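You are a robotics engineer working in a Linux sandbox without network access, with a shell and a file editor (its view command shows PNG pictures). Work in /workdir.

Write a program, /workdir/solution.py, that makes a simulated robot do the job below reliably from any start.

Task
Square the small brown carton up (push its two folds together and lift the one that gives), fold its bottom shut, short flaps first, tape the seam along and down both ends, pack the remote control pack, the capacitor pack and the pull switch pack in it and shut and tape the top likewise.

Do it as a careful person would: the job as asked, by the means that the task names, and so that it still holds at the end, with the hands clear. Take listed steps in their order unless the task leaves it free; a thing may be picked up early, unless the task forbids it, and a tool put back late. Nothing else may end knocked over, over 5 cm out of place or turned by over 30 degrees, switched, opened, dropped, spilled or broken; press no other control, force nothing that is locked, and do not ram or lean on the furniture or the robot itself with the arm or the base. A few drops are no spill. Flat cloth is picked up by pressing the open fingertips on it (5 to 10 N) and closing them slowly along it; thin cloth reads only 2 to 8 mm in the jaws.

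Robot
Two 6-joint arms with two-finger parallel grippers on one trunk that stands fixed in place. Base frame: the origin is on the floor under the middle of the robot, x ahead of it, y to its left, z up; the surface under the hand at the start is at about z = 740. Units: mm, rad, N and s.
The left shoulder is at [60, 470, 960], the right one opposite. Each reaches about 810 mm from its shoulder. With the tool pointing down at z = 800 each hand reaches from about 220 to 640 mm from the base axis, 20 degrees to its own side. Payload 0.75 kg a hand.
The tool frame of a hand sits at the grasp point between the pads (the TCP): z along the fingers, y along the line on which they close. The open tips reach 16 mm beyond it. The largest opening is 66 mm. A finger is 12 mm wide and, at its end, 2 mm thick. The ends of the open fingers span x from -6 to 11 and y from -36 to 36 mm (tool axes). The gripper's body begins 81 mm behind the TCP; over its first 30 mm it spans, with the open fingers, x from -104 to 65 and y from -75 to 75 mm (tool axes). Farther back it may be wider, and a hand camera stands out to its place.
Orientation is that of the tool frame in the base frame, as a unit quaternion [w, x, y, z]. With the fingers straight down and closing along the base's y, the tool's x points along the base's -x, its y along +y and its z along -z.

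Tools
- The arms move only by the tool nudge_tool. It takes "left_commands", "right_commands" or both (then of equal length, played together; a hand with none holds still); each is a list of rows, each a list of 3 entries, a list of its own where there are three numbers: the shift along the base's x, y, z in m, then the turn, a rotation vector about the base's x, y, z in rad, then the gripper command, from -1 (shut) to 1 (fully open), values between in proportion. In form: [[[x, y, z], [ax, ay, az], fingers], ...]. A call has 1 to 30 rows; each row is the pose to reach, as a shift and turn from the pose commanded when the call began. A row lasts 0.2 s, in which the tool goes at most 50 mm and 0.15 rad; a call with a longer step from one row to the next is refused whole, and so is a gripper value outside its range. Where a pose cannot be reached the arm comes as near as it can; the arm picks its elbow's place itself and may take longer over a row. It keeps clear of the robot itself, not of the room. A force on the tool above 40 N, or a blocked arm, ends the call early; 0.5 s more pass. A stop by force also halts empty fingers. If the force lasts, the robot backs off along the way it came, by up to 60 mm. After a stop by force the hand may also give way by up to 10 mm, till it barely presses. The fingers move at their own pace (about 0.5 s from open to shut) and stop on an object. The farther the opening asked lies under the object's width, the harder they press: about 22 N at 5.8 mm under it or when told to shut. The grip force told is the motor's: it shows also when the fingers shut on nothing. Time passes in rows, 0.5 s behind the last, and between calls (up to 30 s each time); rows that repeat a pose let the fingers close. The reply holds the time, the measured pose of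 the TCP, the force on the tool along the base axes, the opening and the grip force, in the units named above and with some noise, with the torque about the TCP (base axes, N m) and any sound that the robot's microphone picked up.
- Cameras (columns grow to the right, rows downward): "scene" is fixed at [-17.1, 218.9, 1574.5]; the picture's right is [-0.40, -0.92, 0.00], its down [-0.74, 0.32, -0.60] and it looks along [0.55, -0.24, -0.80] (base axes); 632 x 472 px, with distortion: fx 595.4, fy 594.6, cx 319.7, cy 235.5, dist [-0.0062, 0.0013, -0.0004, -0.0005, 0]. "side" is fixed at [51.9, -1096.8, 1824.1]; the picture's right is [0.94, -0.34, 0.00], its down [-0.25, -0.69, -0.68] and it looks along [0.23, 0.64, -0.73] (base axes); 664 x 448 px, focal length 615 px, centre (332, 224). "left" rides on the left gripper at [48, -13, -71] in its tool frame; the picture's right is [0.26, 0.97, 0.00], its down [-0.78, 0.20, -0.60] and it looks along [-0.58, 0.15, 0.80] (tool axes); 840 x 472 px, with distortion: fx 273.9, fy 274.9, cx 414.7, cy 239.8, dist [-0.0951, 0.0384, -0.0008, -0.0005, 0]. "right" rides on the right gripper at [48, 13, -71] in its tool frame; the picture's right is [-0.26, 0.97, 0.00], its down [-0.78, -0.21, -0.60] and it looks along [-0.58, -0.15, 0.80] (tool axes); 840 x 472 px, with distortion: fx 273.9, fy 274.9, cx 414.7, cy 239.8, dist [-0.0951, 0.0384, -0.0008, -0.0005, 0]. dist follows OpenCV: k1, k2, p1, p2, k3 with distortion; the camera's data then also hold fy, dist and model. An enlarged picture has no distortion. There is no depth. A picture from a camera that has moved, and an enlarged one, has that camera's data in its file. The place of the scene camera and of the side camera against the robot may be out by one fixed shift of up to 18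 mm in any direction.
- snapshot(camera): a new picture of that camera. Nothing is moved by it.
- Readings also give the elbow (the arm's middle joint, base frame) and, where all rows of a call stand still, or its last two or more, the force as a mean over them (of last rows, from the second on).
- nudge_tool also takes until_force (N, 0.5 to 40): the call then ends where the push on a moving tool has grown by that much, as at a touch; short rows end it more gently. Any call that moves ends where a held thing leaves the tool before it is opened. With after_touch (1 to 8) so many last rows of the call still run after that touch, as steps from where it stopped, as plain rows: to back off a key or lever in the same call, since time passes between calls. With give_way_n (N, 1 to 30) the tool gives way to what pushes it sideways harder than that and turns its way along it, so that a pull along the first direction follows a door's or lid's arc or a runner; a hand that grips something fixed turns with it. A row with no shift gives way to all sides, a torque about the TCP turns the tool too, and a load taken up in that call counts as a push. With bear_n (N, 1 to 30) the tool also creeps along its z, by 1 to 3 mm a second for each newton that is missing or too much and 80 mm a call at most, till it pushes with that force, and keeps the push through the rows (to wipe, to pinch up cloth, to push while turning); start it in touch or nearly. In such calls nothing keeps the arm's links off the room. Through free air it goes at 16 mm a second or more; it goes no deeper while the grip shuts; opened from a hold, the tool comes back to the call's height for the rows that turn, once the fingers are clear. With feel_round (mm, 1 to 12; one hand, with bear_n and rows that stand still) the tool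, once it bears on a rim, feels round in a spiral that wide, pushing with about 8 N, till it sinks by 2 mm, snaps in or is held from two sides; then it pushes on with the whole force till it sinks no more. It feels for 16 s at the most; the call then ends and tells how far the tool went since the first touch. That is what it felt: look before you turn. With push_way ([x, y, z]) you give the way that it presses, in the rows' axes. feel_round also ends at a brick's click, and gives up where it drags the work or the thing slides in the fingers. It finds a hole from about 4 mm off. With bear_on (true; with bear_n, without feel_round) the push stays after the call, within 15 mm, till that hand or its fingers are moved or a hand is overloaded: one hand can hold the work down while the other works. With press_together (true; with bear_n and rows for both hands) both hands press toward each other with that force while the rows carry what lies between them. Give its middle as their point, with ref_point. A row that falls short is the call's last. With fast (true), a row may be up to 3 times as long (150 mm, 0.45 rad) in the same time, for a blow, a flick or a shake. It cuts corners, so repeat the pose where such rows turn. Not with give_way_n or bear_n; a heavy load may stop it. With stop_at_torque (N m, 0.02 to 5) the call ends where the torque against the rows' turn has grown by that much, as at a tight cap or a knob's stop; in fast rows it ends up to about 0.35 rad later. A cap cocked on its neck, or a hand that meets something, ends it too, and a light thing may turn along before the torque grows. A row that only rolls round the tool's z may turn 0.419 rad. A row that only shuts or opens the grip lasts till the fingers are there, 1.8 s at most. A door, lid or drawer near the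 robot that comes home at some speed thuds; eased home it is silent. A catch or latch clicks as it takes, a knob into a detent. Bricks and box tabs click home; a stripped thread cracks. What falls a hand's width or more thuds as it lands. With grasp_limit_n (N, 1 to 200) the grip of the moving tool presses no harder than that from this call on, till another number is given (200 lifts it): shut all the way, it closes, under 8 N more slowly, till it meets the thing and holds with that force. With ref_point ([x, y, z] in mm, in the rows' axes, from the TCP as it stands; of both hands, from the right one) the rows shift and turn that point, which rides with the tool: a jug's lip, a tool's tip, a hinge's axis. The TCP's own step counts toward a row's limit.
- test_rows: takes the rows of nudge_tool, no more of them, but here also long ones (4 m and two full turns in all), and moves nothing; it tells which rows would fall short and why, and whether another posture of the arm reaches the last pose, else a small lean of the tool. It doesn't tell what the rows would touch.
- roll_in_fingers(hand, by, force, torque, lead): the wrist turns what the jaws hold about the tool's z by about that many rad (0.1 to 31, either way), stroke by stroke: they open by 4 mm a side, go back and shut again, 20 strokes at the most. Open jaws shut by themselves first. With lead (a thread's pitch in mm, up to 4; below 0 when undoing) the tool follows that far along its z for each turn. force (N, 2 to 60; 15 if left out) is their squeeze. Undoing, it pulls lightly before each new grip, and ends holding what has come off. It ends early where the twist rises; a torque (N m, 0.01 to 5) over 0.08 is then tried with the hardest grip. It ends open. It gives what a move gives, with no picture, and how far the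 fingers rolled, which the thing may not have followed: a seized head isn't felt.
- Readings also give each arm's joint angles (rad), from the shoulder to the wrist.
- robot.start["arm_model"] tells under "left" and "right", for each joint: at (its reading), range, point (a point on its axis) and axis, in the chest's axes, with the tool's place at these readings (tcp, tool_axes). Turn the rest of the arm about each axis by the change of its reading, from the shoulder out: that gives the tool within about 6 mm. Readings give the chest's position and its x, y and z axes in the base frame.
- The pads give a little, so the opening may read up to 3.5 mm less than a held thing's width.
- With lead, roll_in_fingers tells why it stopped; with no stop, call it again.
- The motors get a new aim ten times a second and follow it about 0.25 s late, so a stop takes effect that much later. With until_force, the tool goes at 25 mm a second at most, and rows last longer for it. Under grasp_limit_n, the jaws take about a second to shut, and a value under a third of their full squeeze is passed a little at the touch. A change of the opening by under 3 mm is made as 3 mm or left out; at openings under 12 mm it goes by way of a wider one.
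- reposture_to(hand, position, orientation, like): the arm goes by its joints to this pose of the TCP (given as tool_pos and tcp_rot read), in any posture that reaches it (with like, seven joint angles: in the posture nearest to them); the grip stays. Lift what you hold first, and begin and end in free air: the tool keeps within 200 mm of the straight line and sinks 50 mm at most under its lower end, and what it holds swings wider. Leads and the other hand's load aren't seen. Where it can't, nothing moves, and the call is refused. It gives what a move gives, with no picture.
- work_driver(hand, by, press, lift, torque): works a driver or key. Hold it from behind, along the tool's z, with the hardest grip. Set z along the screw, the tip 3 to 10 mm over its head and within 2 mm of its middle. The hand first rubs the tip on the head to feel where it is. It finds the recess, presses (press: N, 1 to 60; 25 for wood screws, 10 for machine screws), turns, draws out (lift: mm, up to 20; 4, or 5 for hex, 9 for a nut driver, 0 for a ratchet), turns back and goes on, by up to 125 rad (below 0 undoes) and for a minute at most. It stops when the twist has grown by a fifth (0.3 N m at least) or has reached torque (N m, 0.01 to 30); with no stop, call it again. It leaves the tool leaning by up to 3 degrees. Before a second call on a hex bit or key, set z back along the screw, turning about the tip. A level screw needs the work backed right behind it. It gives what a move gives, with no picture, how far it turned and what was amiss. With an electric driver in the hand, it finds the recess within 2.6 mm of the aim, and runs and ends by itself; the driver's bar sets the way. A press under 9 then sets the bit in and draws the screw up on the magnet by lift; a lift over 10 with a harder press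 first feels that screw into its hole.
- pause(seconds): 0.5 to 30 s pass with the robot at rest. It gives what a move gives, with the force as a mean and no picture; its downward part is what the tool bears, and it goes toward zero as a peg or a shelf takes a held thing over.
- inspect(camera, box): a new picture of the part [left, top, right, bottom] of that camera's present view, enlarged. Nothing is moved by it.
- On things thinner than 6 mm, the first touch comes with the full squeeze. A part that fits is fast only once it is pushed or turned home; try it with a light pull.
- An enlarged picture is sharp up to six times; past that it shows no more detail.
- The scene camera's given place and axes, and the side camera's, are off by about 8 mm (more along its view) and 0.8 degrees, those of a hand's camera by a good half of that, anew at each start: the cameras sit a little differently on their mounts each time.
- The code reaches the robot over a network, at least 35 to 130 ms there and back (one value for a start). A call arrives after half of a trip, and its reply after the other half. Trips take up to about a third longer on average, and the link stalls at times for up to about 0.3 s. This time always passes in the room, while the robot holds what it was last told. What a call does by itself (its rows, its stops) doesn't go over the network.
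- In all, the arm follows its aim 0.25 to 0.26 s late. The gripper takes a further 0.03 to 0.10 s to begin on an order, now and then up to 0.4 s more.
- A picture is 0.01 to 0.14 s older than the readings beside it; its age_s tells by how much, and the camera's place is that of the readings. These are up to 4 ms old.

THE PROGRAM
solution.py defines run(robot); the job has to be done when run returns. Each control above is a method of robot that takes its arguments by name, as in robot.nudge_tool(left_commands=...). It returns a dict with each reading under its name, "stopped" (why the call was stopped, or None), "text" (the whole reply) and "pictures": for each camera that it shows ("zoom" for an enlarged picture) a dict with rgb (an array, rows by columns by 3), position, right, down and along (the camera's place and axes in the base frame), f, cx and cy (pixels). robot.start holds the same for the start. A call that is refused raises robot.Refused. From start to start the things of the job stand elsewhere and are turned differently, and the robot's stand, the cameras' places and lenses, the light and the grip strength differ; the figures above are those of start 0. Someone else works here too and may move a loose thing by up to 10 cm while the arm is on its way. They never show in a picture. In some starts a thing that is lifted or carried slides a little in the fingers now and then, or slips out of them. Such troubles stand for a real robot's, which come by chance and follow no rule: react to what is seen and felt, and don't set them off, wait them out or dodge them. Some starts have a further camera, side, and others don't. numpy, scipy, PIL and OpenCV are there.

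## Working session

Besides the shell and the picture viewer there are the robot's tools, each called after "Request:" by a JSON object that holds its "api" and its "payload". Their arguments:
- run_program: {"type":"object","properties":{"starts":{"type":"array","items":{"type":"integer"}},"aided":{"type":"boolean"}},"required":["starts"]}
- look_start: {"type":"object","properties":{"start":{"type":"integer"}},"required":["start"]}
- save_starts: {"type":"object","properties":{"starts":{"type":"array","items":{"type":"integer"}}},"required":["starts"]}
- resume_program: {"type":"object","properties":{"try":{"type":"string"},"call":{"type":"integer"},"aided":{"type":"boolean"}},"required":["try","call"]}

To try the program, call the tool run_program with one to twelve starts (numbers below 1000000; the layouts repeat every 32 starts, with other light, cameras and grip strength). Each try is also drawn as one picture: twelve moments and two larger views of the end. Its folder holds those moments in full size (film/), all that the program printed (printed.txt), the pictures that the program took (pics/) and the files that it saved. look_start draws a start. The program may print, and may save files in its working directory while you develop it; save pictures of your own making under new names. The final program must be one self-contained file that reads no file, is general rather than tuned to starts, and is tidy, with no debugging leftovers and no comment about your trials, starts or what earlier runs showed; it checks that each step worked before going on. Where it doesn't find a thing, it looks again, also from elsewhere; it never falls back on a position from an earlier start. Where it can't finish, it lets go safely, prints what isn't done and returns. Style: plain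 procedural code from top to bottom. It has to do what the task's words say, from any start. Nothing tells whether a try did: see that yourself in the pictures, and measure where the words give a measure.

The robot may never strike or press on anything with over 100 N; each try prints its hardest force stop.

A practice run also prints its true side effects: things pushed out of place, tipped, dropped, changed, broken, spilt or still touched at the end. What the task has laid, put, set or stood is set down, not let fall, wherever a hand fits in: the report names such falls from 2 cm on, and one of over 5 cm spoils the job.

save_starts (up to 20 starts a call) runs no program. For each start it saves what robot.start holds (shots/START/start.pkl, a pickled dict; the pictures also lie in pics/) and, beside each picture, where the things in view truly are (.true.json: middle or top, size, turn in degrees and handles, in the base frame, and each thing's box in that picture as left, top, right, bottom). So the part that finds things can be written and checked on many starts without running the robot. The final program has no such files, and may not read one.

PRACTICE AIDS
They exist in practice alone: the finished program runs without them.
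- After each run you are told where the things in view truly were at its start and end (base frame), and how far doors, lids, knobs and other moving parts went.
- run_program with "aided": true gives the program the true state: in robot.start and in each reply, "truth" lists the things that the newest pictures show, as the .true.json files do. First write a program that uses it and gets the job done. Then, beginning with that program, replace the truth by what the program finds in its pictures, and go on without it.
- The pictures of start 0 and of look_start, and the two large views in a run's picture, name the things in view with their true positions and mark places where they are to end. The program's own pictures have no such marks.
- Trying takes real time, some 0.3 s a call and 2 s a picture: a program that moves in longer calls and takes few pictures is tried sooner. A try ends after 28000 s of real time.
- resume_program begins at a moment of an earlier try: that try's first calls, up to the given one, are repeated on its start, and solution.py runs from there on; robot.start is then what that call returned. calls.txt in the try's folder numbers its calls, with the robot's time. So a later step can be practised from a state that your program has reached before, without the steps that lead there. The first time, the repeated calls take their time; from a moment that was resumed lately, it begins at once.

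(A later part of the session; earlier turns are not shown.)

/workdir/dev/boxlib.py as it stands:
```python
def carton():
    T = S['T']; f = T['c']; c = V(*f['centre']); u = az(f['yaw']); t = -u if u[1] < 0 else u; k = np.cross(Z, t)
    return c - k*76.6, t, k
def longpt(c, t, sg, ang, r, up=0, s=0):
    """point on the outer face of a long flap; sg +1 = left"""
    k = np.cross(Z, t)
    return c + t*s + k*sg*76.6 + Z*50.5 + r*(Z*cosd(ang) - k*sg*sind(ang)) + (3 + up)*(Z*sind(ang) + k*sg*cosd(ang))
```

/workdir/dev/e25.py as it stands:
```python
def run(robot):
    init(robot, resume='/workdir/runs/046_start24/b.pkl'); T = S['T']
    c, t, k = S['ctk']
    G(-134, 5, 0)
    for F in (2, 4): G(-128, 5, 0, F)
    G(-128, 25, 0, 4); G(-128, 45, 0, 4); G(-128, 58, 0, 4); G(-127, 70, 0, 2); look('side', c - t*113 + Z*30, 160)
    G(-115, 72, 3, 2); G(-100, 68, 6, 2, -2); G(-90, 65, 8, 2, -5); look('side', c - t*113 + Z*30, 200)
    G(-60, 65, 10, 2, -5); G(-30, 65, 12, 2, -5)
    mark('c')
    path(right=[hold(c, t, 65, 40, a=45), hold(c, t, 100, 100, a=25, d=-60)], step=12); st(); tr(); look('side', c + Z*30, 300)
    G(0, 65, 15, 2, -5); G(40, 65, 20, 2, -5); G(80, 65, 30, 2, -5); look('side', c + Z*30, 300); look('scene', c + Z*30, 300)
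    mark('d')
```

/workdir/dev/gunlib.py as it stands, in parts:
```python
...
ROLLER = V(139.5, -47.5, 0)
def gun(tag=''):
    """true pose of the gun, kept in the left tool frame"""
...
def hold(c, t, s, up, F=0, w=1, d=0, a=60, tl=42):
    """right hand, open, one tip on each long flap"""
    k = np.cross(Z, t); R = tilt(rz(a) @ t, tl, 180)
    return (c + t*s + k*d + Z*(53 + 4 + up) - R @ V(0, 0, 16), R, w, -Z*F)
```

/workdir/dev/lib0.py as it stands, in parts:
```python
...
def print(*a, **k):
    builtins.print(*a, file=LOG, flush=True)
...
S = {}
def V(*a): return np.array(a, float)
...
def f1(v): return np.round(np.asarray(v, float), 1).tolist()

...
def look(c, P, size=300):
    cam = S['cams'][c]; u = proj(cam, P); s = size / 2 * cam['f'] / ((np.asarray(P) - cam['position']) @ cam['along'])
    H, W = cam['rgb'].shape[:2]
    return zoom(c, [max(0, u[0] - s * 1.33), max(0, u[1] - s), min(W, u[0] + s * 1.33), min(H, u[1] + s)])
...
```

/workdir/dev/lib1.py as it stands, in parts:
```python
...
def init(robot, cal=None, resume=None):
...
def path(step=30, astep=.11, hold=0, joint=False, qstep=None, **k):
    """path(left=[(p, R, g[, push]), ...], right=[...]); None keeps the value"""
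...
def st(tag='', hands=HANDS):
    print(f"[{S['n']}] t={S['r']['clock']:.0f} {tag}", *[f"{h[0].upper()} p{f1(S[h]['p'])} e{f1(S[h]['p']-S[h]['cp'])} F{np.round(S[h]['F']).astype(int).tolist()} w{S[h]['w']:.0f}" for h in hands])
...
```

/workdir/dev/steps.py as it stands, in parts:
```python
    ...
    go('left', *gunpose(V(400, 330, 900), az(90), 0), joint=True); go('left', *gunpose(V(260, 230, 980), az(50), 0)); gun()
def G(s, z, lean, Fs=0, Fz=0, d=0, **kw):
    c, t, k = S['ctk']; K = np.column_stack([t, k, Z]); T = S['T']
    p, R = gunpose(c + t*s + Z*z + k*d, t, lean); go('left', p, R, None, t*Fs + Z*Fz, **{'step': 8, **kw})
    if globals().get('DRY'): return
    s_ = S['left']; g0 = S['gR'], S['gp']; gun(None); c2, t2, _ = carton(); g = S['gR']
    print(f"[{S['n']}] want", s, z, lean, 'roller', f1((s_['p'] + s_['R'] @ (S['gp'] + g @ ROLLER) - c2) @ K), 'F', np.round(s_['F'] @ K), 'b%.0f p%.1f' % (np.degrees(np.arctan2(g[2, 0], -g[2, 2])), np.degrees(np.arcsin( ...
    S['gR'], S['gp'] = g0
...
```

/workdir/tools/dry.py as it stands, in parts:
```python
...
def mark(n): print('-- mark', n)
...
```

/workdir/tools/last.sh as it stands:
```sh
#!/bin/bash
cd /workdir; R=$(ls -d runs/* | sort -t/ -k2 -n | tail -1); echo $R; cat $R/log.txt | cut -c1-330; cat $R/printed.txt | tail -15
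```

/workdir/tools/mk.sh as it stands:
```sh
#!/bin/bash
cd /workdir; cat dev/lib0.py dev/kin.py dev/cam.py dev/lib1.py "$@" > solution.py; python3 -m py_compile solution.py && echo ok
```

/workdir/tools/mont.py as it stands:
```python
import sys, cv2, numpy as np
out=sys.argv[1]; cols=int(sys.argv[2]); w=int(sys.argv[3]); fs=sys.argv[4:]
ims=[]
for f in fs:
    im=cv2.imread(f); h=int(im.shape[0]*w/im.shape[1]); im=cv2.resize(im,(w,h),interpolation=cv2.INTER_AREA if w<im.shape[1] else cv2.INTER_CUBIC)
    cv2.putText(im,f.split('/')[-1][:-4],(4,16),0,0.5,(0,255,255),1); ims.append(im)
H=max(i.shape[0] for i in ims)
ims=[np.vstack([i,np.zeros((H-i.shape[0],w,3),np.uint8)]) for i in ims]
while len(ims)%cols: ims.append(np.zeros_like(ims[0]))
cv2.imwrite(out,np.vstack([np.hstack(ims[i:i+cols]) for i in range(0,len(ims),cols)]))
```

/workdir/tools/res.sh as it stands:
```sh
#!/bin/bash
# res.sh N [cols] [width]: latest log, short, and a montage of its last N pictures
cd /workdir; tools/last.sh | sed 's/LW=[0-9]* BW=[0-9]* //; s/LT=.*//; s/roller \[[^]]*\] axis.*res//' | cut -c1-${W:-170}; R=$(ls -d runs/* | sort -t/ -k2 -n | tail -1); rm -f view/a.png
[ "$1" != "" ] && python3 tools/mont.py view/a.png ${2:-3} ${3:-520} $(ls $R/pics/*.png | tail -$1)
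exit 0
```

View /workdir/view/a.png

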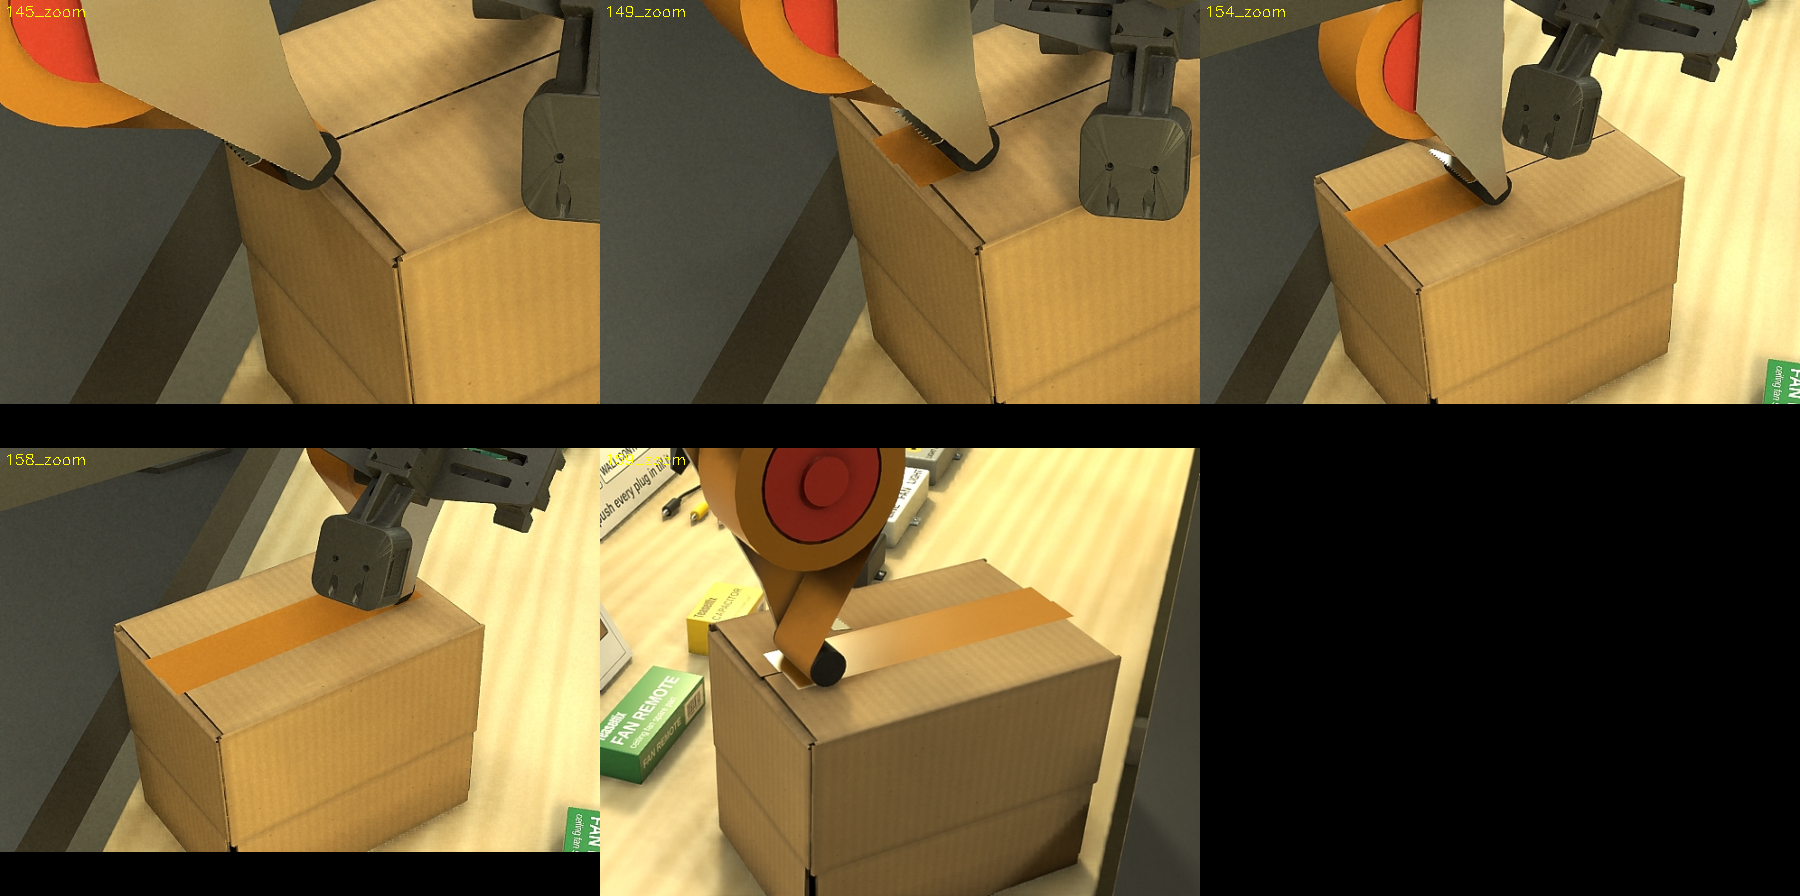

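```bash
cd /workdir
cat > dev/e26.py <<'EOF'
def run(robot):
    init(robot, resume='/workdir/runs/047_start24/d.pkl'); T = S['T']
    c, t, k = S['ctk']; S['box'] = (c - Z*37, np.column_stack([t, k, Z]), V(113, 78, 90))
    path(right=[hold(c, t, 60, 90, a=25, d=-140), hold(c, t, -70, 60, a=30, d=-120, tl=30), hold(c, t, -80, 25, a=30, tl=25, d=-20), hold(c, t, -80, 0, 0, a=30, tl=25, d=-20), hold(c, t, -80, 0, 12, a=30, tl=25, d=-20)], step=20); st()
    G(100, 65, 44, 2, -5); G(113, 65, 52, 2, -4); G(122, 61, 54, 0, -4); G(126, 50, 54, -4, -3); look('scene', c + t*113 + Z*30, 200)
    G(126, 35, 54, -6, -2); G(126, 15, 54, -6, -2); look('scene', c + t*113 + Z*10, 200)
    mark('e')
    G(126, 0, 54, -6, -2); G(128, -10, 48, -4, -2); G(129, -12, 42, -4, -2); look('scene', c + t*113 + Z*10, 200)
    G(131, -14, 36, -4, -2); G(134, -15, 30, -4, -2); look('scene', c + t*113 + Z*10, 200)
    G(160, 0, 30); G(170, 60, 30); look('scene', c + t*113 + Z*10, 260); look('side', c + Z*30, 300)
    mark('f')
EOF
python3 tools/dry.py dev/gunlib.py dev/boxlib.py dev/steps.py dev/e26.py | tail -20; tools/mk.sh dev/gunlib.py dev/boxlib.py dev/steps.py dev/e26.py
```

```text
L4 n21 gap 92 | r tab 192 box 18 D 425..553 J4 21>12 J5 43..52 J6 148>154 
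L46 n9 gap 220 | l tab 203 D 483..486 J4 -38>-55 J5 52..60 J6 13>23 
L46 n5 gap 272 | l tab 200 D 487..491 J4 -57>-63 J5 61..66 J6 24>27 
L46 n3 gap 300 | l tab 199 D 492..494 J4 -64>-65 J5 66..68 J6 28>28 
L46 n2 gap 309 | l tab 199 D 492..493 J4 -65>-65 J5 67..67 J6 29>30 
L46 n2 gap 309 | l tab 198 D 487..489 J4 -66>-66 J5 66..67 J6 31>33 
L46 n3 gap 309 | l tab 198 D 480..484 J4 -67>-68 J5 65..66 J6 34>36 
-- mark e
L46 n2 gap 309 | l tab 197 D 476..478 J4 -68>-69 J5 64..64 J6 37>39 
L46 n2 gap 295 | l tab 198 D 469..472 J4 -67>-65 J5 59..62 J6 39>39 
L46 n3 gap 279 | l tab 200 D 464..467 J4 -64>-60 J5 55..58 J6 38>37 
L46 n3 gap 258 | l tab 201 D 459..462 J4 -58>-55 J5 50..53 J6 36>34 
L46 n3 gap 238 | l tab 203 D 456..458 J4 -52>-48 J5 46..49 J6 33>31 
L46 n4 gap 245 | l tab 203 D 460..471 J4 -47>-47 J5 47..51 J6 30>30 
L46 n8 gap 270 | l tab 203 D 475..505 J4 -46>-42 J5 52..60 J6 29>22 
-- mark f
ok
```

Request:
{"api": "resume_program", "payload": {"try": "047_start24", "call": 121, "aided": true}}

```text
start 24: the program ran to its end; ended at 281 s after 20 calls; force stops 0; side effects: spares carton back bottom is still touched; spares carton front bottom is still touched; tape gun is still touched; picture: runs/048_start24/film.png
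truly, at the start (base frame, mm): small brown carton middle [378.0, 115.0, 742.0], turned -90.0 degrees; remote control pack middle [573.0, -40.0, 755.0], turned -91.0 degrees; small brown carton inside top [333.0, 115.0, 818.0], turned -90.0 degrees; capacitor pack middle [573.0, -215.0, 759.0], turned -88.0 degrees; pull switch pack middle [483.0, -225.0, 757.0], turned -91.0 degrees; small brown carton left bottom flap middle [293.0, 150.0, 748.0], turned to 0.0 degrees (shut 90.0, open 0.0); small brown carton left wall middle [378.0, 150.0, 748.0], turned to 2.0 degrees (shut 90.0, open 0.0); small brown carton front bottom flap middle [289.0, 115.0, 742.0], turned to 0.0 degrees (shut 90.0, open 0.0); small brown carton back bottom flap middle [289.0, -35.0, 751.0], turned to 0.0 degrees (shut 90.0, open 0.0); small brown carton right bottom flap middle [293.0, -70.0, 744.0], turned to -0.0 degrees (shut 90.0, open 0.0); small brown carton back wall middle [378.0, -35.0, 751.0], turned to 178.0 degrees (shut 90.0, open 0.0); small brown carton left top flap middle [463.0, 150.0, 748.0], turned to 0.0 degrees (shut 90.0, open 0.0); small brown carton right wall middle [378.0, -70.0, 744.0], turned to 2.0 degrees (shut 90.0, open 0.0); small brown carton front top flap middle [467.0, 115.0, 742.0], turned to 0.0 degrees (shut 90.0, open 0.0); small brown carton back top flap middle [467.0, -35.0, 751.0], turned to 0.0 degrees (shut 90.0, open 0.0); small brown carton right top flap middle [463.0, -70.0, 744.0], turned to -0.0 degrees (shut 90.0, open 0.0)
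truly, at the end (base frame, mm): small brown carton middle [281.0, 76.0, 866.0], turned -134.0 degrees; remote control pack middle [573.0, -40.0, 755.0], turned -91.0 degrees; small brown carton inside top [335.0, 22.0, 911.0], turned -134.0 degrees; capacitor pack middle [573.0, -215.0, 759.0], turned -88.0 degrees; pull switch pack middle [483.0, -225.0, 757.0], turned -91.0 degrees; small brown carton right bottom flap middle [284.0, -30.0, 913.0], turned to 89.8 degrees (shut 90.0, open 0.0); small brown carton right wall middle [258.0, -58.0, 866.0], turned to 90.6 degrees (shut 90.0, open 0.0); red tape gun middle [476.0, 163.0, 1064.0], turned -139.0 degrees; small brown carton back bottom flap middle [364.0, -4.0, 917.0], turned to 90.0 degrees (shut 90.0, open 0.0); small brown carton front bottom flap middle [308.0, 49.0, 917.0], turned to 90.1 degrees (shut 90.0, open 0.0); small brown carton back wall middle [392.0, -30.0, 866.0], turned to 89.4 degrees (shut 90.0, open 0.0); small brown carton right top flap middle [258.0, -58.0, 782.0], turned to -0.0 degrees (shut 90.0, open 0.0); small brown carton left bottom flap middle [388.0, 75.0, 913.0], turned to 89.8 degrees (shut 90.0, open 0.0); small brown carton back top flap middle [392.0, -30.0, 778.0], turned to 0.2 degrees (shut 90.0, open 0.0); small brown carton front top flap middle [281.0, 75.0, 778.0], turned to 1.0 degrees (shut 90.0, open 0.0); small brown carton left wall middle [414.0, 103.0, 866.0], turned to 90.6 degrees (shut 90.0, open 0.0)
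truly, parts that move: small brown carton left bottom flap turns from 90 (shut) to 0 (open) degrees: 0 at the start, 0 to 90 on the way, 89.8 at the end; small brown carton left wall turns from 90 (shut) to 0 (open) degrees: 2 at the start, 2 to 90.6 on the way, 90.6 at the end; small brown carton front bottom flap turns from 90 (shut) to 0 (open) degrees: 0 at the start, 0 to 90.3 on the way, 90.1 at the end; small brown carton back bottom flap turns from 90 (shut) to 0 (open) degrees: 0 at the start, 0 to 90.3 on the way, 90 at the end; small brown carton right bottom flap turns from 90 (shut) to 0 (open) degrees: -0 at the start, -0 to 90 on the way, 89.8 at the end; small brown carton back wall turns from 90 (shut) to 0 (open) degrees: 178 at the start, 89.4 to 178 on the way, 89.4 at the end; small brown carton left top flap turns from 90 (shut) to 0 (open) degrees: 0 at the start, 0 to 0 on the way, -0 at the end; small brown carton right wall turns from 90 (shut) to 0 (open) degrees: 2 at the start, 2 to 90.6 on the way, 90.6 at the end
```

```bash
cd /workdir; tools/res.sh 6 3 600
```

```text
runs/048_start24
[122] t=262  L p[451.2, 121.1, 1111.1] e[1.5, 0.3, 1.7] F[-4, 2, 3] w22 R p[295.0, -59.4, 934.4] e[1.7, -3.2, -3.1] F[1, 1, 16] w66
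   TEXT ['heard: rip']
[123] want 100 65 44 roller [96.5, 0.9, 69.4] F [-2.  4.  1.] b45 p-2.7 e-50 w 22.0 box [0.7, 0.7, 0.0] 0 FB 90 []
[124] want 113 65 52 roller [128.6, 3.2, 50.9] F [-4.  7. -6.] b46 p-1.2 e-50 w 22.0 box [0.7, 0.7, 0.0] 0 FB 90 []
[125] want 122 61 54 roller [126.7, 5.2, 48.3] F [-5.  6. -6.] b45 p-1.3 e-50 w 21.7 box [0.7, 0.7, 0.0] 0 FB 90 []
   TEXT ['heard: rip']
[126] want 126 50 54 roller [123.0, 8.3, 41.0] F [ 4. -0. -1.] b45 p-0.7 e-51 w 22.0 box [0.7, 0.7, 0.0] 0 FB 90 []
[128] want 126 35 54 roller [124.7, 5.3, 28.2] F [ 5.  0. -1.] b45 p-0.1 e-50 w 22.0 box [0.7, 0.7, 0.0] 0 FB 90 []
   TEXT ['heard: rip']
[129] want 126 15 54 roller [124.7, 6.4, 7.7] F [ 6. -0. -1.] b45 p0.3 e-50 w 22.0 box [0.7, 0.7, 0.0] 0 FB 90 []
MARK e call 130
[131] want 126 0 54 roller [124.4, 6.8, -7.6] F [ 5.  1. -1.] b45 p0.4 e-50 w 22.0 box [0.7, 0.7, 0.0] 0 FB 90 []
[132] want 128 -10 48 roller [124.5, 6.0, -21.7] F [ 6. -7. -6.] b45 p0.6 e-50 w 22.0 box [0.7, 0.7, 0.0] 0 FB 90 []
[133] want 129 -12 42 roller [127.3, 4.9, -19.2] F [ 8. -7. -4.] b45 p0.2 e-50 w 22.0 box [0.7, 0.7, 0.0] 0 FB 90 []
[135] want 131 -14 36 roller [135.1, 5.4, -18.7] F [ 8. -7. -2.] b45 p0.3 e-50 w 22.0 box [0.7, 0.7, 0.0] 0 FB 90 []
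[136] want 134 -15 30 roller [142.3, 5.3, -17.4] F [ 8. -6. -1.] b44 p0.4 e-50 w 22.0 box [0.7, 0.7, 0.0] 0 FB 90 []
[138] want 160 0 30 roller [162.9, 3.2, -4.2] F [-3.  6. -6.] b45 p0.3 e-50 w 22.0 box [0.7, 0.7, 0.0] 0 FB 90 []
[139] want 170 60 30 roller [174.5, 4.1, 51.7] F [ 0.  0. -8.] b45 p0.8 e-50 w 22.0 box [0.7, 0.7, 0.0] 0 FB 90 []
MARK f call 141
```

View /workdir/view/a.png

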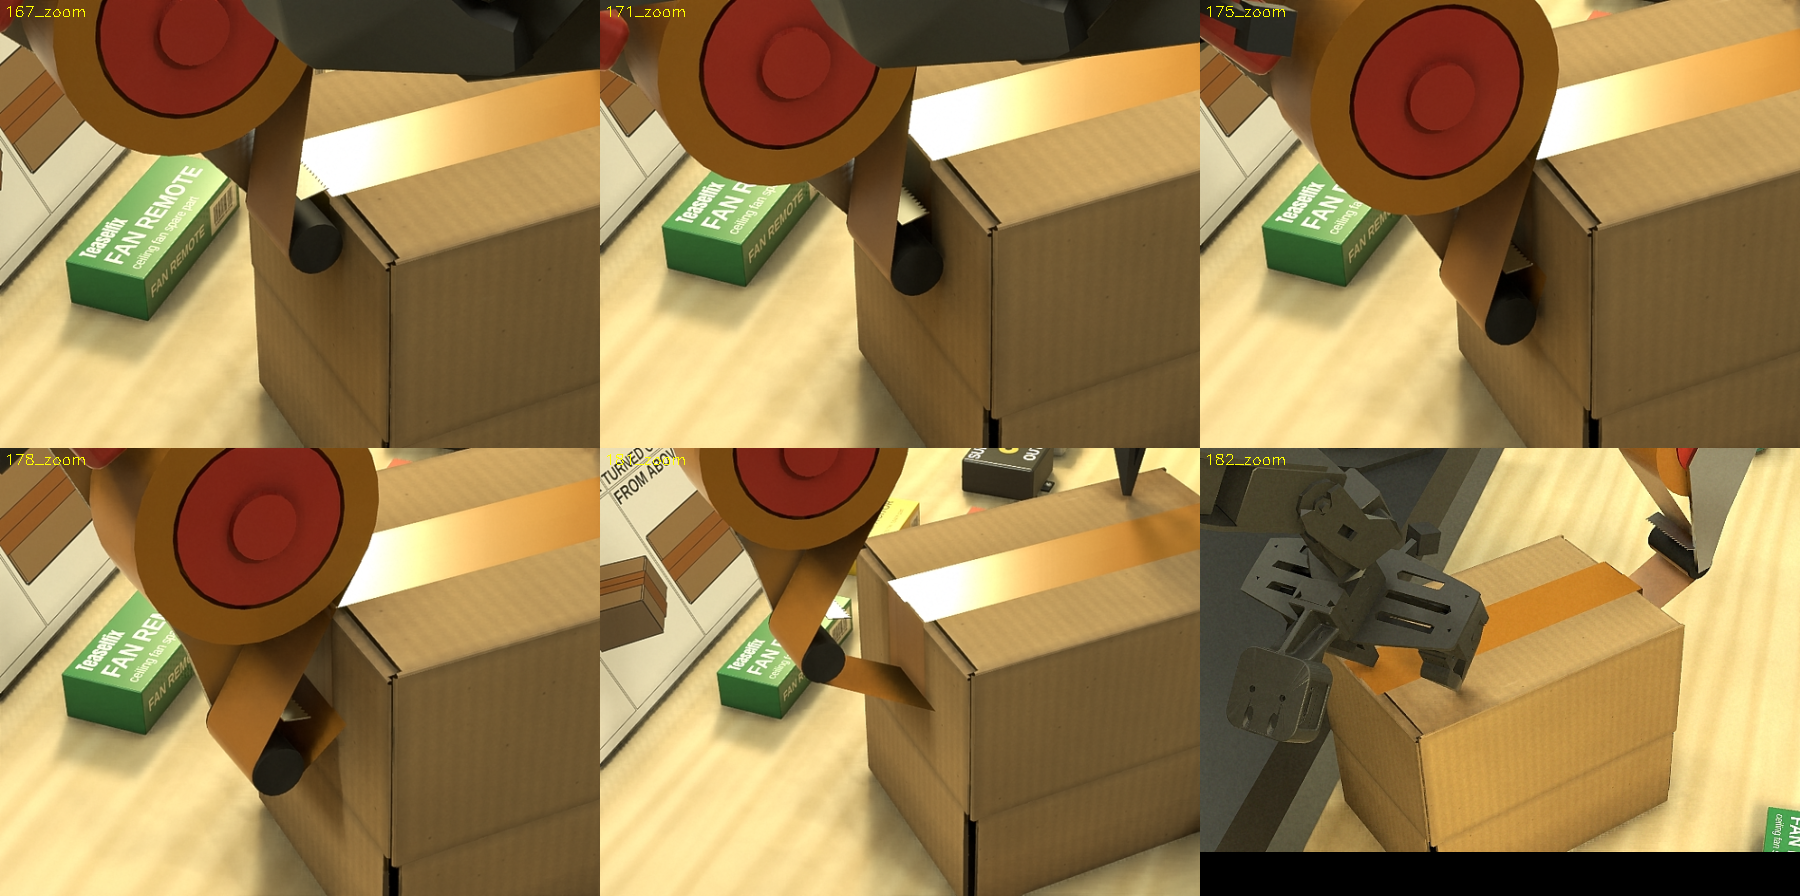

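```bash
cd /workdir
cat dev/e23.py; cat runs/045_start24/log.txt | cut -c1-200; cat tools/env.py; grep -n GUNPTS tools/body.py; ls runs/027_start24/pics runs/028_start24/pics
```

```text
def run(robot):
    init(robot, resume='/workdir/runs/044_start24/c.pkl'); T = S['T']; c, t, k = S['ctk']
    G(-128, 48, 0); G(-145, 50, 0); look('side', c - t*113 + Z*30, 120)
    G(-175, 55, 0); look('side', c - t*113 + Z*30, 160)
    G(-200, 60, 0, d=40); look('side', c - t*113 + Z*30, 220)
[114] want -128 48 0 roller [-141.4, -3.4, 43.6] F [ 5.  7. -7.] b48 p-2.1 e-52 w 21.7 box [7.4, -5.3, 0.0] 0 FB 90 []
[115] want -145 50 0 roller [-159.1, -3.7, 46.6] F [ 6.  8. -8.] b48 p-2.1 e-51 w 21.7 box [7.4, -5.3, 0.0] 0 FB 90 []
[117] want -175 55 0 roller [-188.5, -4.3, 49.9] F [ 7.  8. -9.] b49 p-2.0 e-52 w 21.7 box [7.4, -5.3, 0.0] 0 FB 90 []
   TEXT ['heard: snap']
[119] want -200 60 0 roller [-212.6, 43.5, 49.1] F [ -9. -10.  -1.] b48 p-2.0 e-51 w 21.7 box [7.4, -5.3, 0.0] 0 FB 90 []
import os, sys, pickle, builtins
os.chdir('/tmp')
exec(open('/workdir/dev/lib0.py').read()); exec(open('/workdir/dev/kin.py').read()); exec(open('/workdir/dev/cam.py').read())
os.chdir('/workdir')
print = builtins.print
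np.set_printoptions(precision=2, suppress=True, linewidth=200)
import json, glob
def loadpic(f):
    c = json.load(open(f[:-4] + '.json')); c = {k: (np.array(v, float) if isinstance(v, list) else v) for k, v in c.items()}
    c['rgb'] = cv2.imread(f)[:, :, ::-1].copy(); return c
def shot(s):
    d = pickle.load(open(f'/workdir/shots/{s}/start.pkl', 'rb')); T = {}
    for f in glob.glob(f'/workdir/shots/{s}/pics/*.true.json'):
        for t in json.load(open(f))['things']: T[t['name'].replace('small brown carton', 'c').replace(' flap', '')] = t
    return d, T
def show(im, name='a'): cv2.imwrite(f'/workdir/view/{name}.png', np.ascontiguousarray(im[:, :, ::-1] if im.ndim == 3 else im))
20:GUNPTS = np.vstack([boxpts(V(-154,-27,-15), V(-24,-6,15)), [[34+54*np.cos(p), 14+54*np.sin(p), z] for p in np.arange(24)*np.pi/12 for z in (-29,0,24)], [[141+12*np.cos(p), -47.5+12*np.sin(p), z] for p in np.arange(8)*np.pi/4 for z in (-29,0,24)], [[e, n, -29] for e, n in ((-40,-35),(-40,25),(20,-40),(80,-45),(110,-10))]])
runs/027_start24/pics:
035_zoom.json
035_zoom.png
038_left.json
038_left.png
041_left.json
041_left.png
042_zoom.json
042_zoom.png
047_zoom.json
047_zoom.png
049_zoom.json
049_zoom.png
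050_left.json
050_left.png
057_zoom.json
057_zoom.png
058_left.json
058_left.png
061_zoom.json
061_zoom.png
062_left.json
062_left.png

runs/028_start24/pics:
036_zoom.json
036_zoom.png
051_zoom.json
051_zoom.png
052_left.json
052_left.png
057_zoom.json
057_zoom.png
062_zoom.json
062_zoom.png
066_zoom.json
066_zoom.png
067_zoom.json
067_zoom.png
070_zoom.json
070_zoom.png
071_left.json
071_left.png
```

```bash
cd /workdir; python3 tools/mont.py view/a.png 3 640 runs/045_start24/pics/*.png runs/028_start24/pics/05[17]_zoom.png runs/028_start24/pics/062_zoom.png
```

```text
(no output)
```

View /workdir/view/a.png

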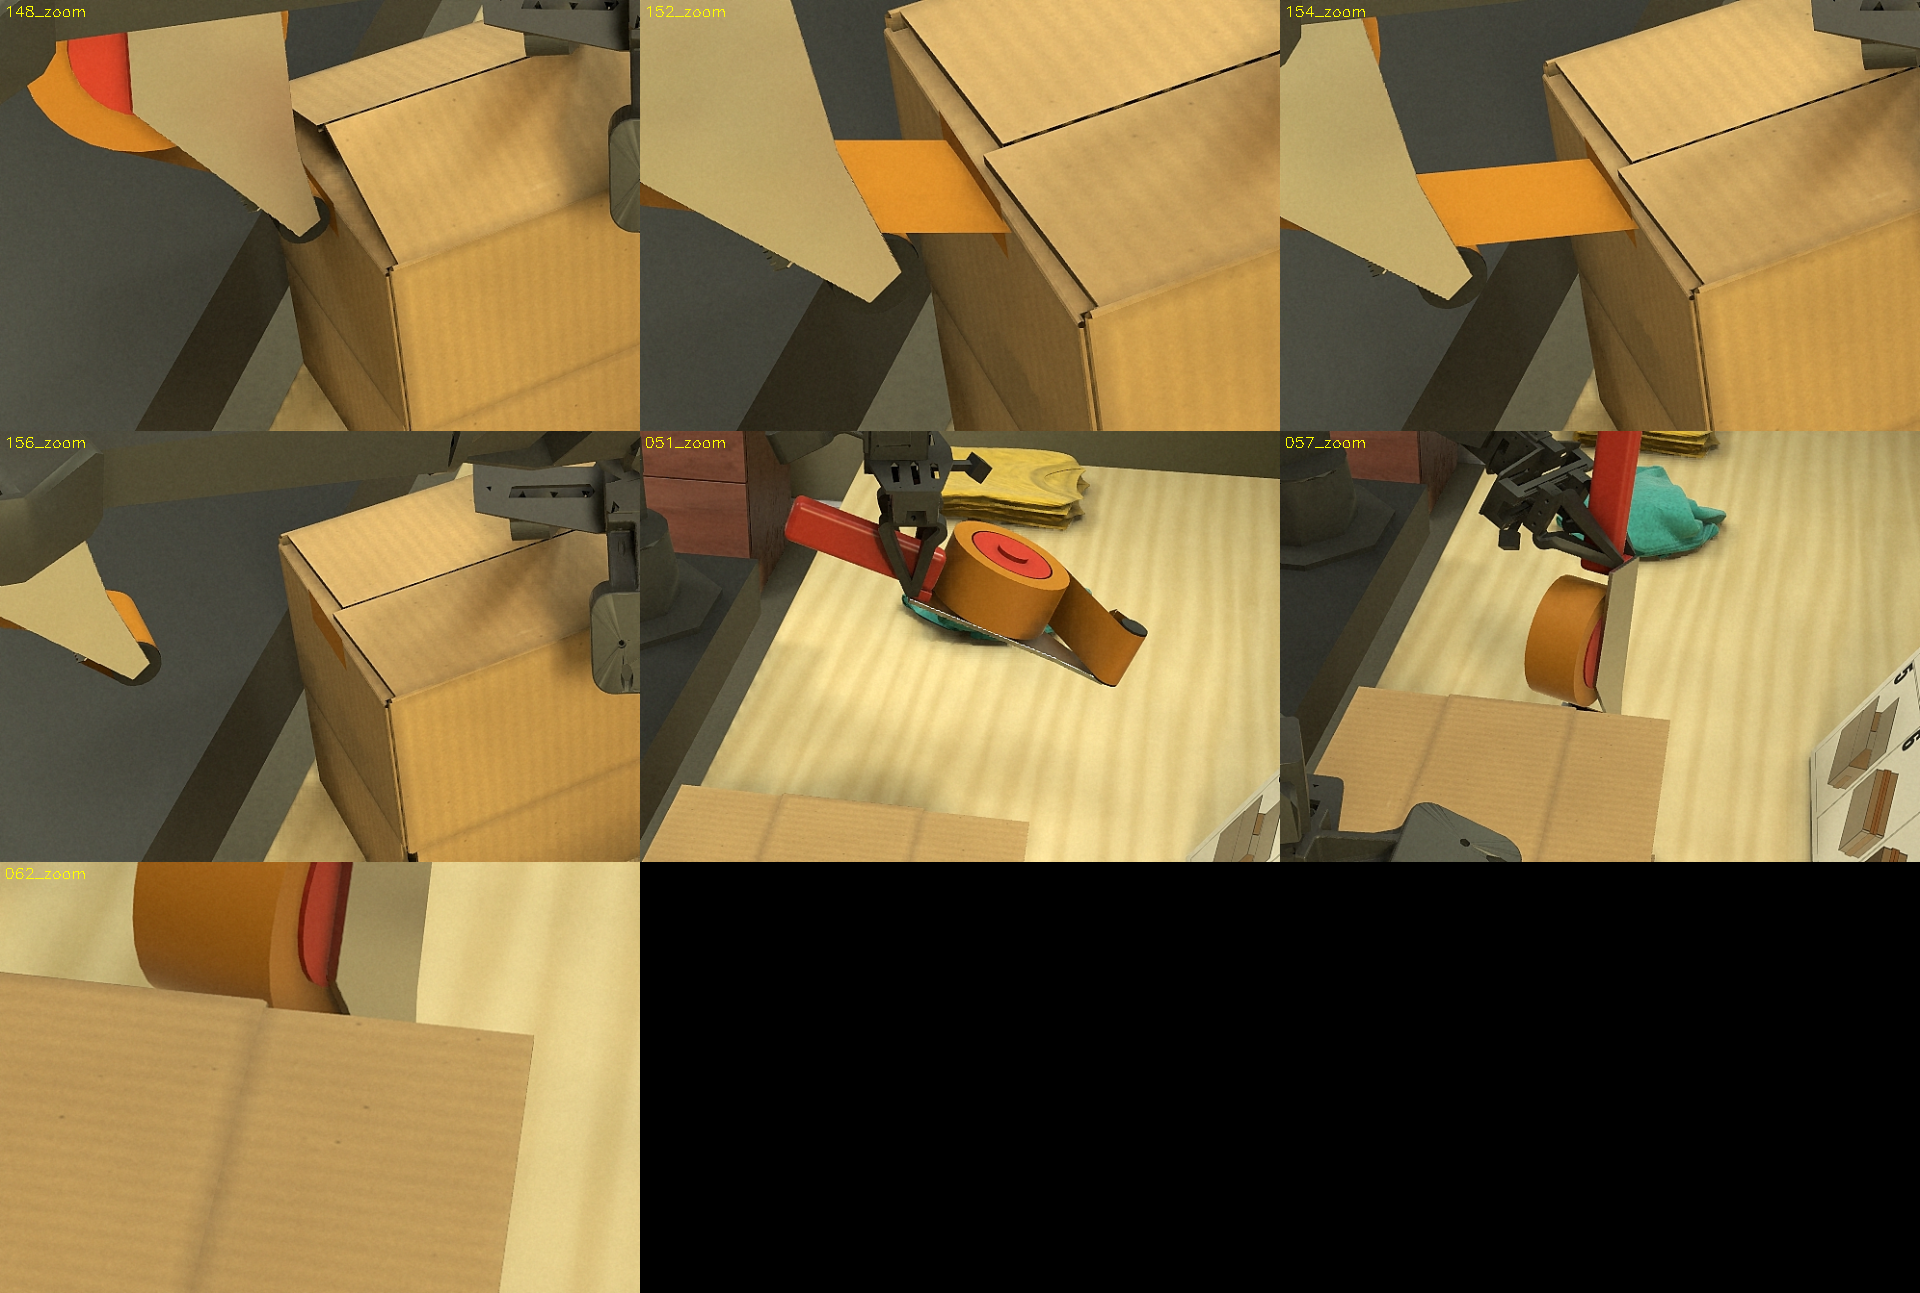

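```bash
cd /workdir; cat >> dev/steps.py <<'EOF'
def blade(A):
    s_ = S['left']; g0 = S['gR'], S['gp']; gun(None); c, t, k = S['ctk']; K = np.column_stack([t, Z])
    W = lambda x: (s_['p'] + s_['R'] @ (S['gp'] + S['gR'] @ x) - c) @ K
    r, b, o = W(ROLLER), W(V(128, -21.5, 0)), W(V(34, 14, 0)); e = s_['R'] @ S['gR'][:, 0] @ K; S['gR'], S['gp'] = g0
    d = r - A; L = np.linalg.norm(d); ph = np.arctan2(-d[1], d[0]) + np.arcsin(min(1, 12/L)); n = V(-np.sin(ph), -np.cos(ph))
    print('      lean %.0f phi %.0f span %.0f blade' % (np.degrees(np.arctan2(-e[0], -e[1])), np.degrees(ph), np.sqrt(max(0, L*L-144))), f1(b), 'into %.1f' % ((b - A) @ n), 'roll-edge %.0f' % np.linalg.norm(o - V(112.5, 53.3)))
EOF
cat > dev/e27.py <<'EOF'
def run(robot):
    init(robot, resume='/workdir/runs/047_start24/d.pkl'); T = S['T']
    c, t, k = S['ctk']; S['box'] = (c - Z*37, np.column_stack([t, k, Z]), V(113, 78, 90))
    path(right=[hold(c, t, 60, 90, a=25, d=-140), hold(c, t, -70, 60, a=30, d=-120, tl=30), hold(c, t, -80, 25, a=30, tl=25, d=-20), hold(c, t, -80, 0, 0, a=30, tl=25, d=-20), hold(c, t, -80, 0, 12, a=30, tl=25, d=-20)], step=20); st()
    G(100, 65, 44, 1, -4); G(112, 65, 52, 0, -3); G(122, 61, 54, 0, -2); G(126, 50, 54, -4, -1); G(126, 35, 54, -6, -1)
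    mark('e'); A = V(112.5, 30)
    G(134, 33, 54); G(134, 5, 54); blade(A)
    for s, z, l in ((133, 0, 44), (132, 0, 36), (132, 0, 30), (132, 0, 24), (132, 0, 18)):
        G(s, z, l); blade(A)
        if 'snap' in S['r']['text']: break
    look('scene', c + t*113 + Z*10, 200)
    G(160, 0, 30); G(170, 60, 30); look('scene', c + t*113 + Z*10, 260)
    mark('f')
EOF
tools/mk.sh dev/gunlib.py dev/boxlib.py dev/steps.py dev/e27.py
```

```text
ok
```

Request:
{"api": "resume_program", "payload": {"try": "047_start24", "call": 121, "aided": true}}

```text
start 24: the program ran to its end; ended at 284 s after 17 calls; force stops 0; side effects: spares carton back bottom is still touched; spares carton front bottom is still touched; tape gun is still touched; picture: runs/049_start24/film.png
truly, at the start (base frame, mm): small brown carton middle [378.0, 115.0, 742.0], turned -90.0 degrees; remote control pack middle [573.0, -40.0, 755.0], turned -91.0 degrees; small brown carton inside top [333.0, 115.0, 818.0], turned -90.0 degrees; capacitor pack middle [573.0, -215.0, 759.0], turned -88.0 degrees; pull switch pack middle [483.0, -225.0, 757.0], turned -91.0 degrees; small brown carton left bottom flap middle [293.0, 150.0, 748.0], turned to 0.0 degrees (shut 90.0, open 0.0); small brown carton left wall middle [378.0, 150.0, 748.0], turned to 2.0 degrees (shut 90.0, open 0.0); small brown carton front bottom flap middle [289.0, 115.0, 742.0], turned to 0.0 degrees (shut 90.0, open 0.0); small brown carton back bottom flap middle [289.0, -35.0, 751.0], turned to 0.0 degrees (shut 90.0, open 0.0); small brown carton right bottom flap middle [293.0, -70.0, 744.0], turned to -0.0 degrees (shut 90.0, open 0.0); small brown carton back wall middle [378.0, -35.0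, 751.0], turned to 178.0 degrees (shut 90.0, open 0.0); small brown carton left top flap middle [463.0, 150.0, 748.0], turned to 0.0 degrees (shut 90.0, open 0.0); small brown carton right wall middle [378.0, -70.0, 744.0], turned to 2.0 degrees (shut 90.0, open 0.0); small brown carton front top flap middle [467.0, 115.0, 742.0], turned to 0.0 degrees (shut 90.0, open 0.0); small brown carton back top flap middle [467.0, -35.0, 751.0], turned to 0.0 degrees (shut 90.0, open 0.0); small brown carton right top flap middle [463.0, -70.0, 744.0], turned to -0.0 degrees (shut 90.0, open 0.0)
truly, at the end (base frame, mm): small brown carton middle [281.0, 76.0, 866.0], turned -134.0 degrees; remote control pack middle [573.0, -40.0, 755.0], turned -91.0 degrees; small brown carton inside top [336.0, 22.0, 911.0], turned -134.0 degrees; capacitor pack middle [573.0, -215.0, 759.0], turned -88.0 degrees; pull switch pack middle [483.0, -225.0, 757.0], turned -91.0 degrees; small brown carton right bottom flap middle [284.0, -30.0, 913.0], turned to 89.8 degrees (shut 90.0, open 0.0); small brown carton right wall middle [258.0, -58.0, 866.0], turned to 90.6 degrees (shut 90.0, open 0.0); red tape gun middle [475.0, 162.0, 1063.0], turned -139.0 degrees; small brown carton back bottom flap middle [365.0, -4.0, 917.0], turned to 90.0 degrees (shut 90.0, open 0.0); small brown carton front bottom flap middle [308.0, 49.0, 917.0], turned to 90.1 degrees (shut 90.0, open 0.0); small brown carton back wall middle [392.0, -30.0, 866.0], turned to 89.4 degrees (shut 90.0, open 0.0); small brown carton right top flap middle [258.0, -57.0, 782.0], turned to -0.0 degrees (shut 90.0, open 0.0); small brown carton left bottom flap middle [388.0, 75.0, 913.0], turned to 89.8 degrees (shut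 90.0, open 0.0); small brown carton back top flap middle [392.0, -30.0, 778.0], turned to 0.2 degrees (shut 90.0, open 0.0); small brown carton front top flap middle [281.0, 75.0, 778.0], turned to 1.0 degrees (shut 90.0, open 0.0); small brown carton left wall middle [414.0, 103.0, 866.0], turned to 90.6 degrees (shut 90.0, open 0.0)
truly, parts that move: small brown carton left bottom flap turns from 90 (shut) to 0 (open) degrees: 0 at the start, 0 to 89.8 on the way, 89.8 at the end; small brown carton left wall turns from 90 (shut) to 0 (open) degrees: 2 at the start, 2 to 90.6 on the way, 90.6 at the end; small brown carton front bottom flap turns from 90 (shut) to 0 (open) degrees: 0 at the start, 0 to 90.1 on the way, 90.1 at the end; small brown carton back bottom flap turns from 90 (shut) to 0 (open) degrees: 0 at the start, 0 to 90 on the way, 90 at the end; small brown carton right bottom flap turns from 90 (shut) to 0 (open) degrees: -0 at the start, -0 to 89.8 on the way, 89.8 at the end; small brown carton back wall turns from 90 (shut) to 0 (open) degrees: 178 at the start, 89.4 to 178 on the way, 89.4 at the end; small brown carton left top flap turns from 90 (shut) to 0 (open) degrees: 0 at the start, 0 to 0 on the way, -0 at the end; small brown carton right wall turns from 90 (shut) to 0 (open) degrees: 2 at the start, 2 to 90.6 on the way, 90.6 at the end
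```

```bash
cd /workdir; tools/res.sh 2 2 640
```

```text
runs/049_start24
[122] t=262  L p[451.2, 121.1, 1111.1] e[1.5, 0.3, 1.7] F[-4, 2, 3] w22 R p[295.0, -59.4, 934.4] e[1.7, -3.2, -3.1] F[1, 1, 16] w66
   TEXT ['heard: rip']
[123] want 100 65 44 roller [94.0, 2.8, 70.0] F [-3.  5. -1.] b45 p-2.6 e-50 w 22.0 box [0.0, 0.0, 0.0] 0 FB 90 []
[124] want 112 65 52 roller [104.5, 3.9, 69.8] F [-3.  6. -2.] b45 p-2.6 e-51 w 22.0 box [0.0, 0.0, 0.0] 0 FB 90 []
[125] want 122 61 54 roller [123.5, 2.4, 57.4] F [-5.  6. -6.] b45 p-1.3 e-50 w 22.0 box [0.7, 0.7, 0.0] 0 FB 90 []
   TEXT ['heard: rip']
[126] want 126 50 54 roller [124.3, 7.2, 45.5] F [ 4. -0. -2.] b45 p-0.2 e-50 w 22.0 box [0.7, 0.7, 0.0] 0 FB 90 []
[127] want 126 35 54 roller [125.1, 4.6, 28.4] F [ 6. -0. -1.] b45 p0.7 e-50 w 22.0 box [0.7, 0.7, 0.0] 0 FB 90 []
MARK e call 127
[128] want 134 33 54 roller [135.7, 5.1, 26.4] F [-4.  7. -5.] b45 p0.6 e-51 w 22.0 box [0.7, 0.7, 0.0] 0 FB 90 []
[129] want 134 5 54 roller [138.6, 4.1, -1.6] F [ 1. -1. -2.] b45 p0.9 e-50 w 22.0 box [0.7, 0.7, 0.0] 0 FB 90 []
      lean 52 phi 66 span 40 blade [132.2, 25.9] into -16.4 roll-edge 92
[130] want 133 0 44 roller [134.1, 4.0, -8.2] F [ 5. -9. -5.] b45 p0.4 e-50 w 22.0 box [0.7, 0.7, 0.0] 0 FB 90 []
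      lean 43 phi 75 span 43 blade [123.7, 17.9] into -7.7 roll-edge 76
[131] want 132 0 36 roller [132.1, 5.4, -8.2] F [ 3. -7. -5.] b45 p-0.0 e-50 w 22.0 box [0.7, 0.7, 0.0] 0 FB 90 []
      lean 35 phi 78 span 42 blade [118.1, 16.1] into -2.6 roll-edge 67
[132] want 132 0 30 roller [137.2, 2.6, -7.0] F [ 4. -8. -4.] b46 p0.1 e-50 w 22.0 box [0.7, 0.7, 0.0] 0 FB 90 []
      lean 29 phi 71 span 43 blade [120.7, 15.5] into -3.0 roll-edge 66
[133] want 132 0 24 roller [144.3, 0.3, -5.1] F [ 4. -8. -2.] b46 p0.4 e-50 w 22.0 box [0.7, 0.7, 0.0] 0 FB 90 []
      lean 22 phi 62 span 46 blade [125.2, 15.2] into -4.2 roll-edge 64
[134] want 132 0 18 roller [152.1, 0.6, -2.0] F [ 4. -7. -1.] b45 p0.7 e-50 w 22.0 box [0.7, 0.7, 0.0] 0 FB 90 []
      lean 15 phi 52 span 50 blade [130.8, 15.9] into -5.7 roll-edge 63
[136] want 160 0 30 roller [165.1, 2.8, -3.3] F [-3.  6. -5.] b45 p0.6 e-50 w 22.0 box [0.7, 0.7, 0.0] 0 FB 90 []
[137] want 170 60 30 roller [171.3, 4.0, 52.0] F [-0. -0. -8.] b45 p0.3 e-50 w 22.0 box [0.7, 0.7, 0.0] 0 FB 90 []
MARK f call 138
```

View /workdir/view/a.png

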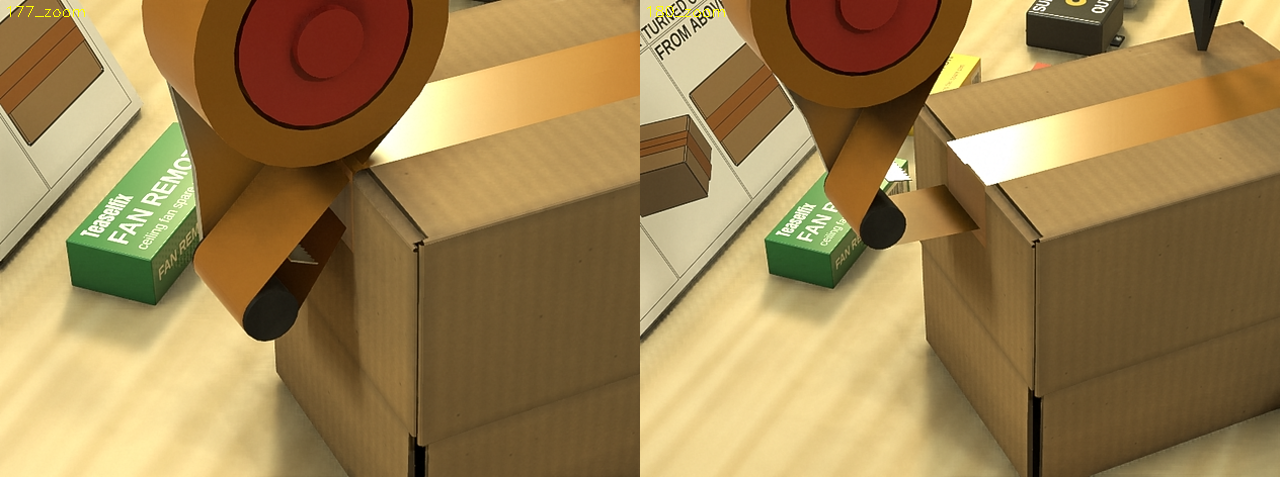

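```bash
cd /workdir; sed -i 's/def G(s, z, lean, Fs=0, Fz=0, d=0, \*\*kw):/def G(s, z, lean, Fs=0, Fz=0, d=0, yaw=0, **kw):/; s/p, R = gunpose(c + t\*s + Z\*z + k\*d, t, lean)/p, R = gunpose(c + t*s + Z*z + k*d, rz(yaw) @ t, lean)/' dev/steps.py
cat > dev/e28.py <<'EOF'
def run(robot):
    init(robot, resume='/workdir/runs/049_start24/e.pkl'); T = S['T']
    c, t, k = S['ctk']; A = V(112.5, 30)
    G(134, 33, 54); G(136, 5, 54); blade(A)
    for s, z, l, y in ((136, 0, 40, 0), (136, 0, 38, 10), (136, 0, 34, 20), (137, 0, 30, 28), (138, 0, 24, 30), (138, 0, 18, 35)):
        G(s, z, l, yaw=y); blade(A)
        if 'snap' in S['r']['text']: break
    look('scene', c + t*113 + Z*10, 200)
    for s in (160, 180, 190, 200, 210, 220, 240):
        G(s, 20, 30); blade(A)
        if 'snap' in S['r']['text']: break
    look('scene', c + t*113 + Z*10, 260)
    mark('f')
EOF
tools/mk.sh dev/gunlib.py dev/boxlib.py dev/steps.py dev/e28.py
```

```text
ok
```

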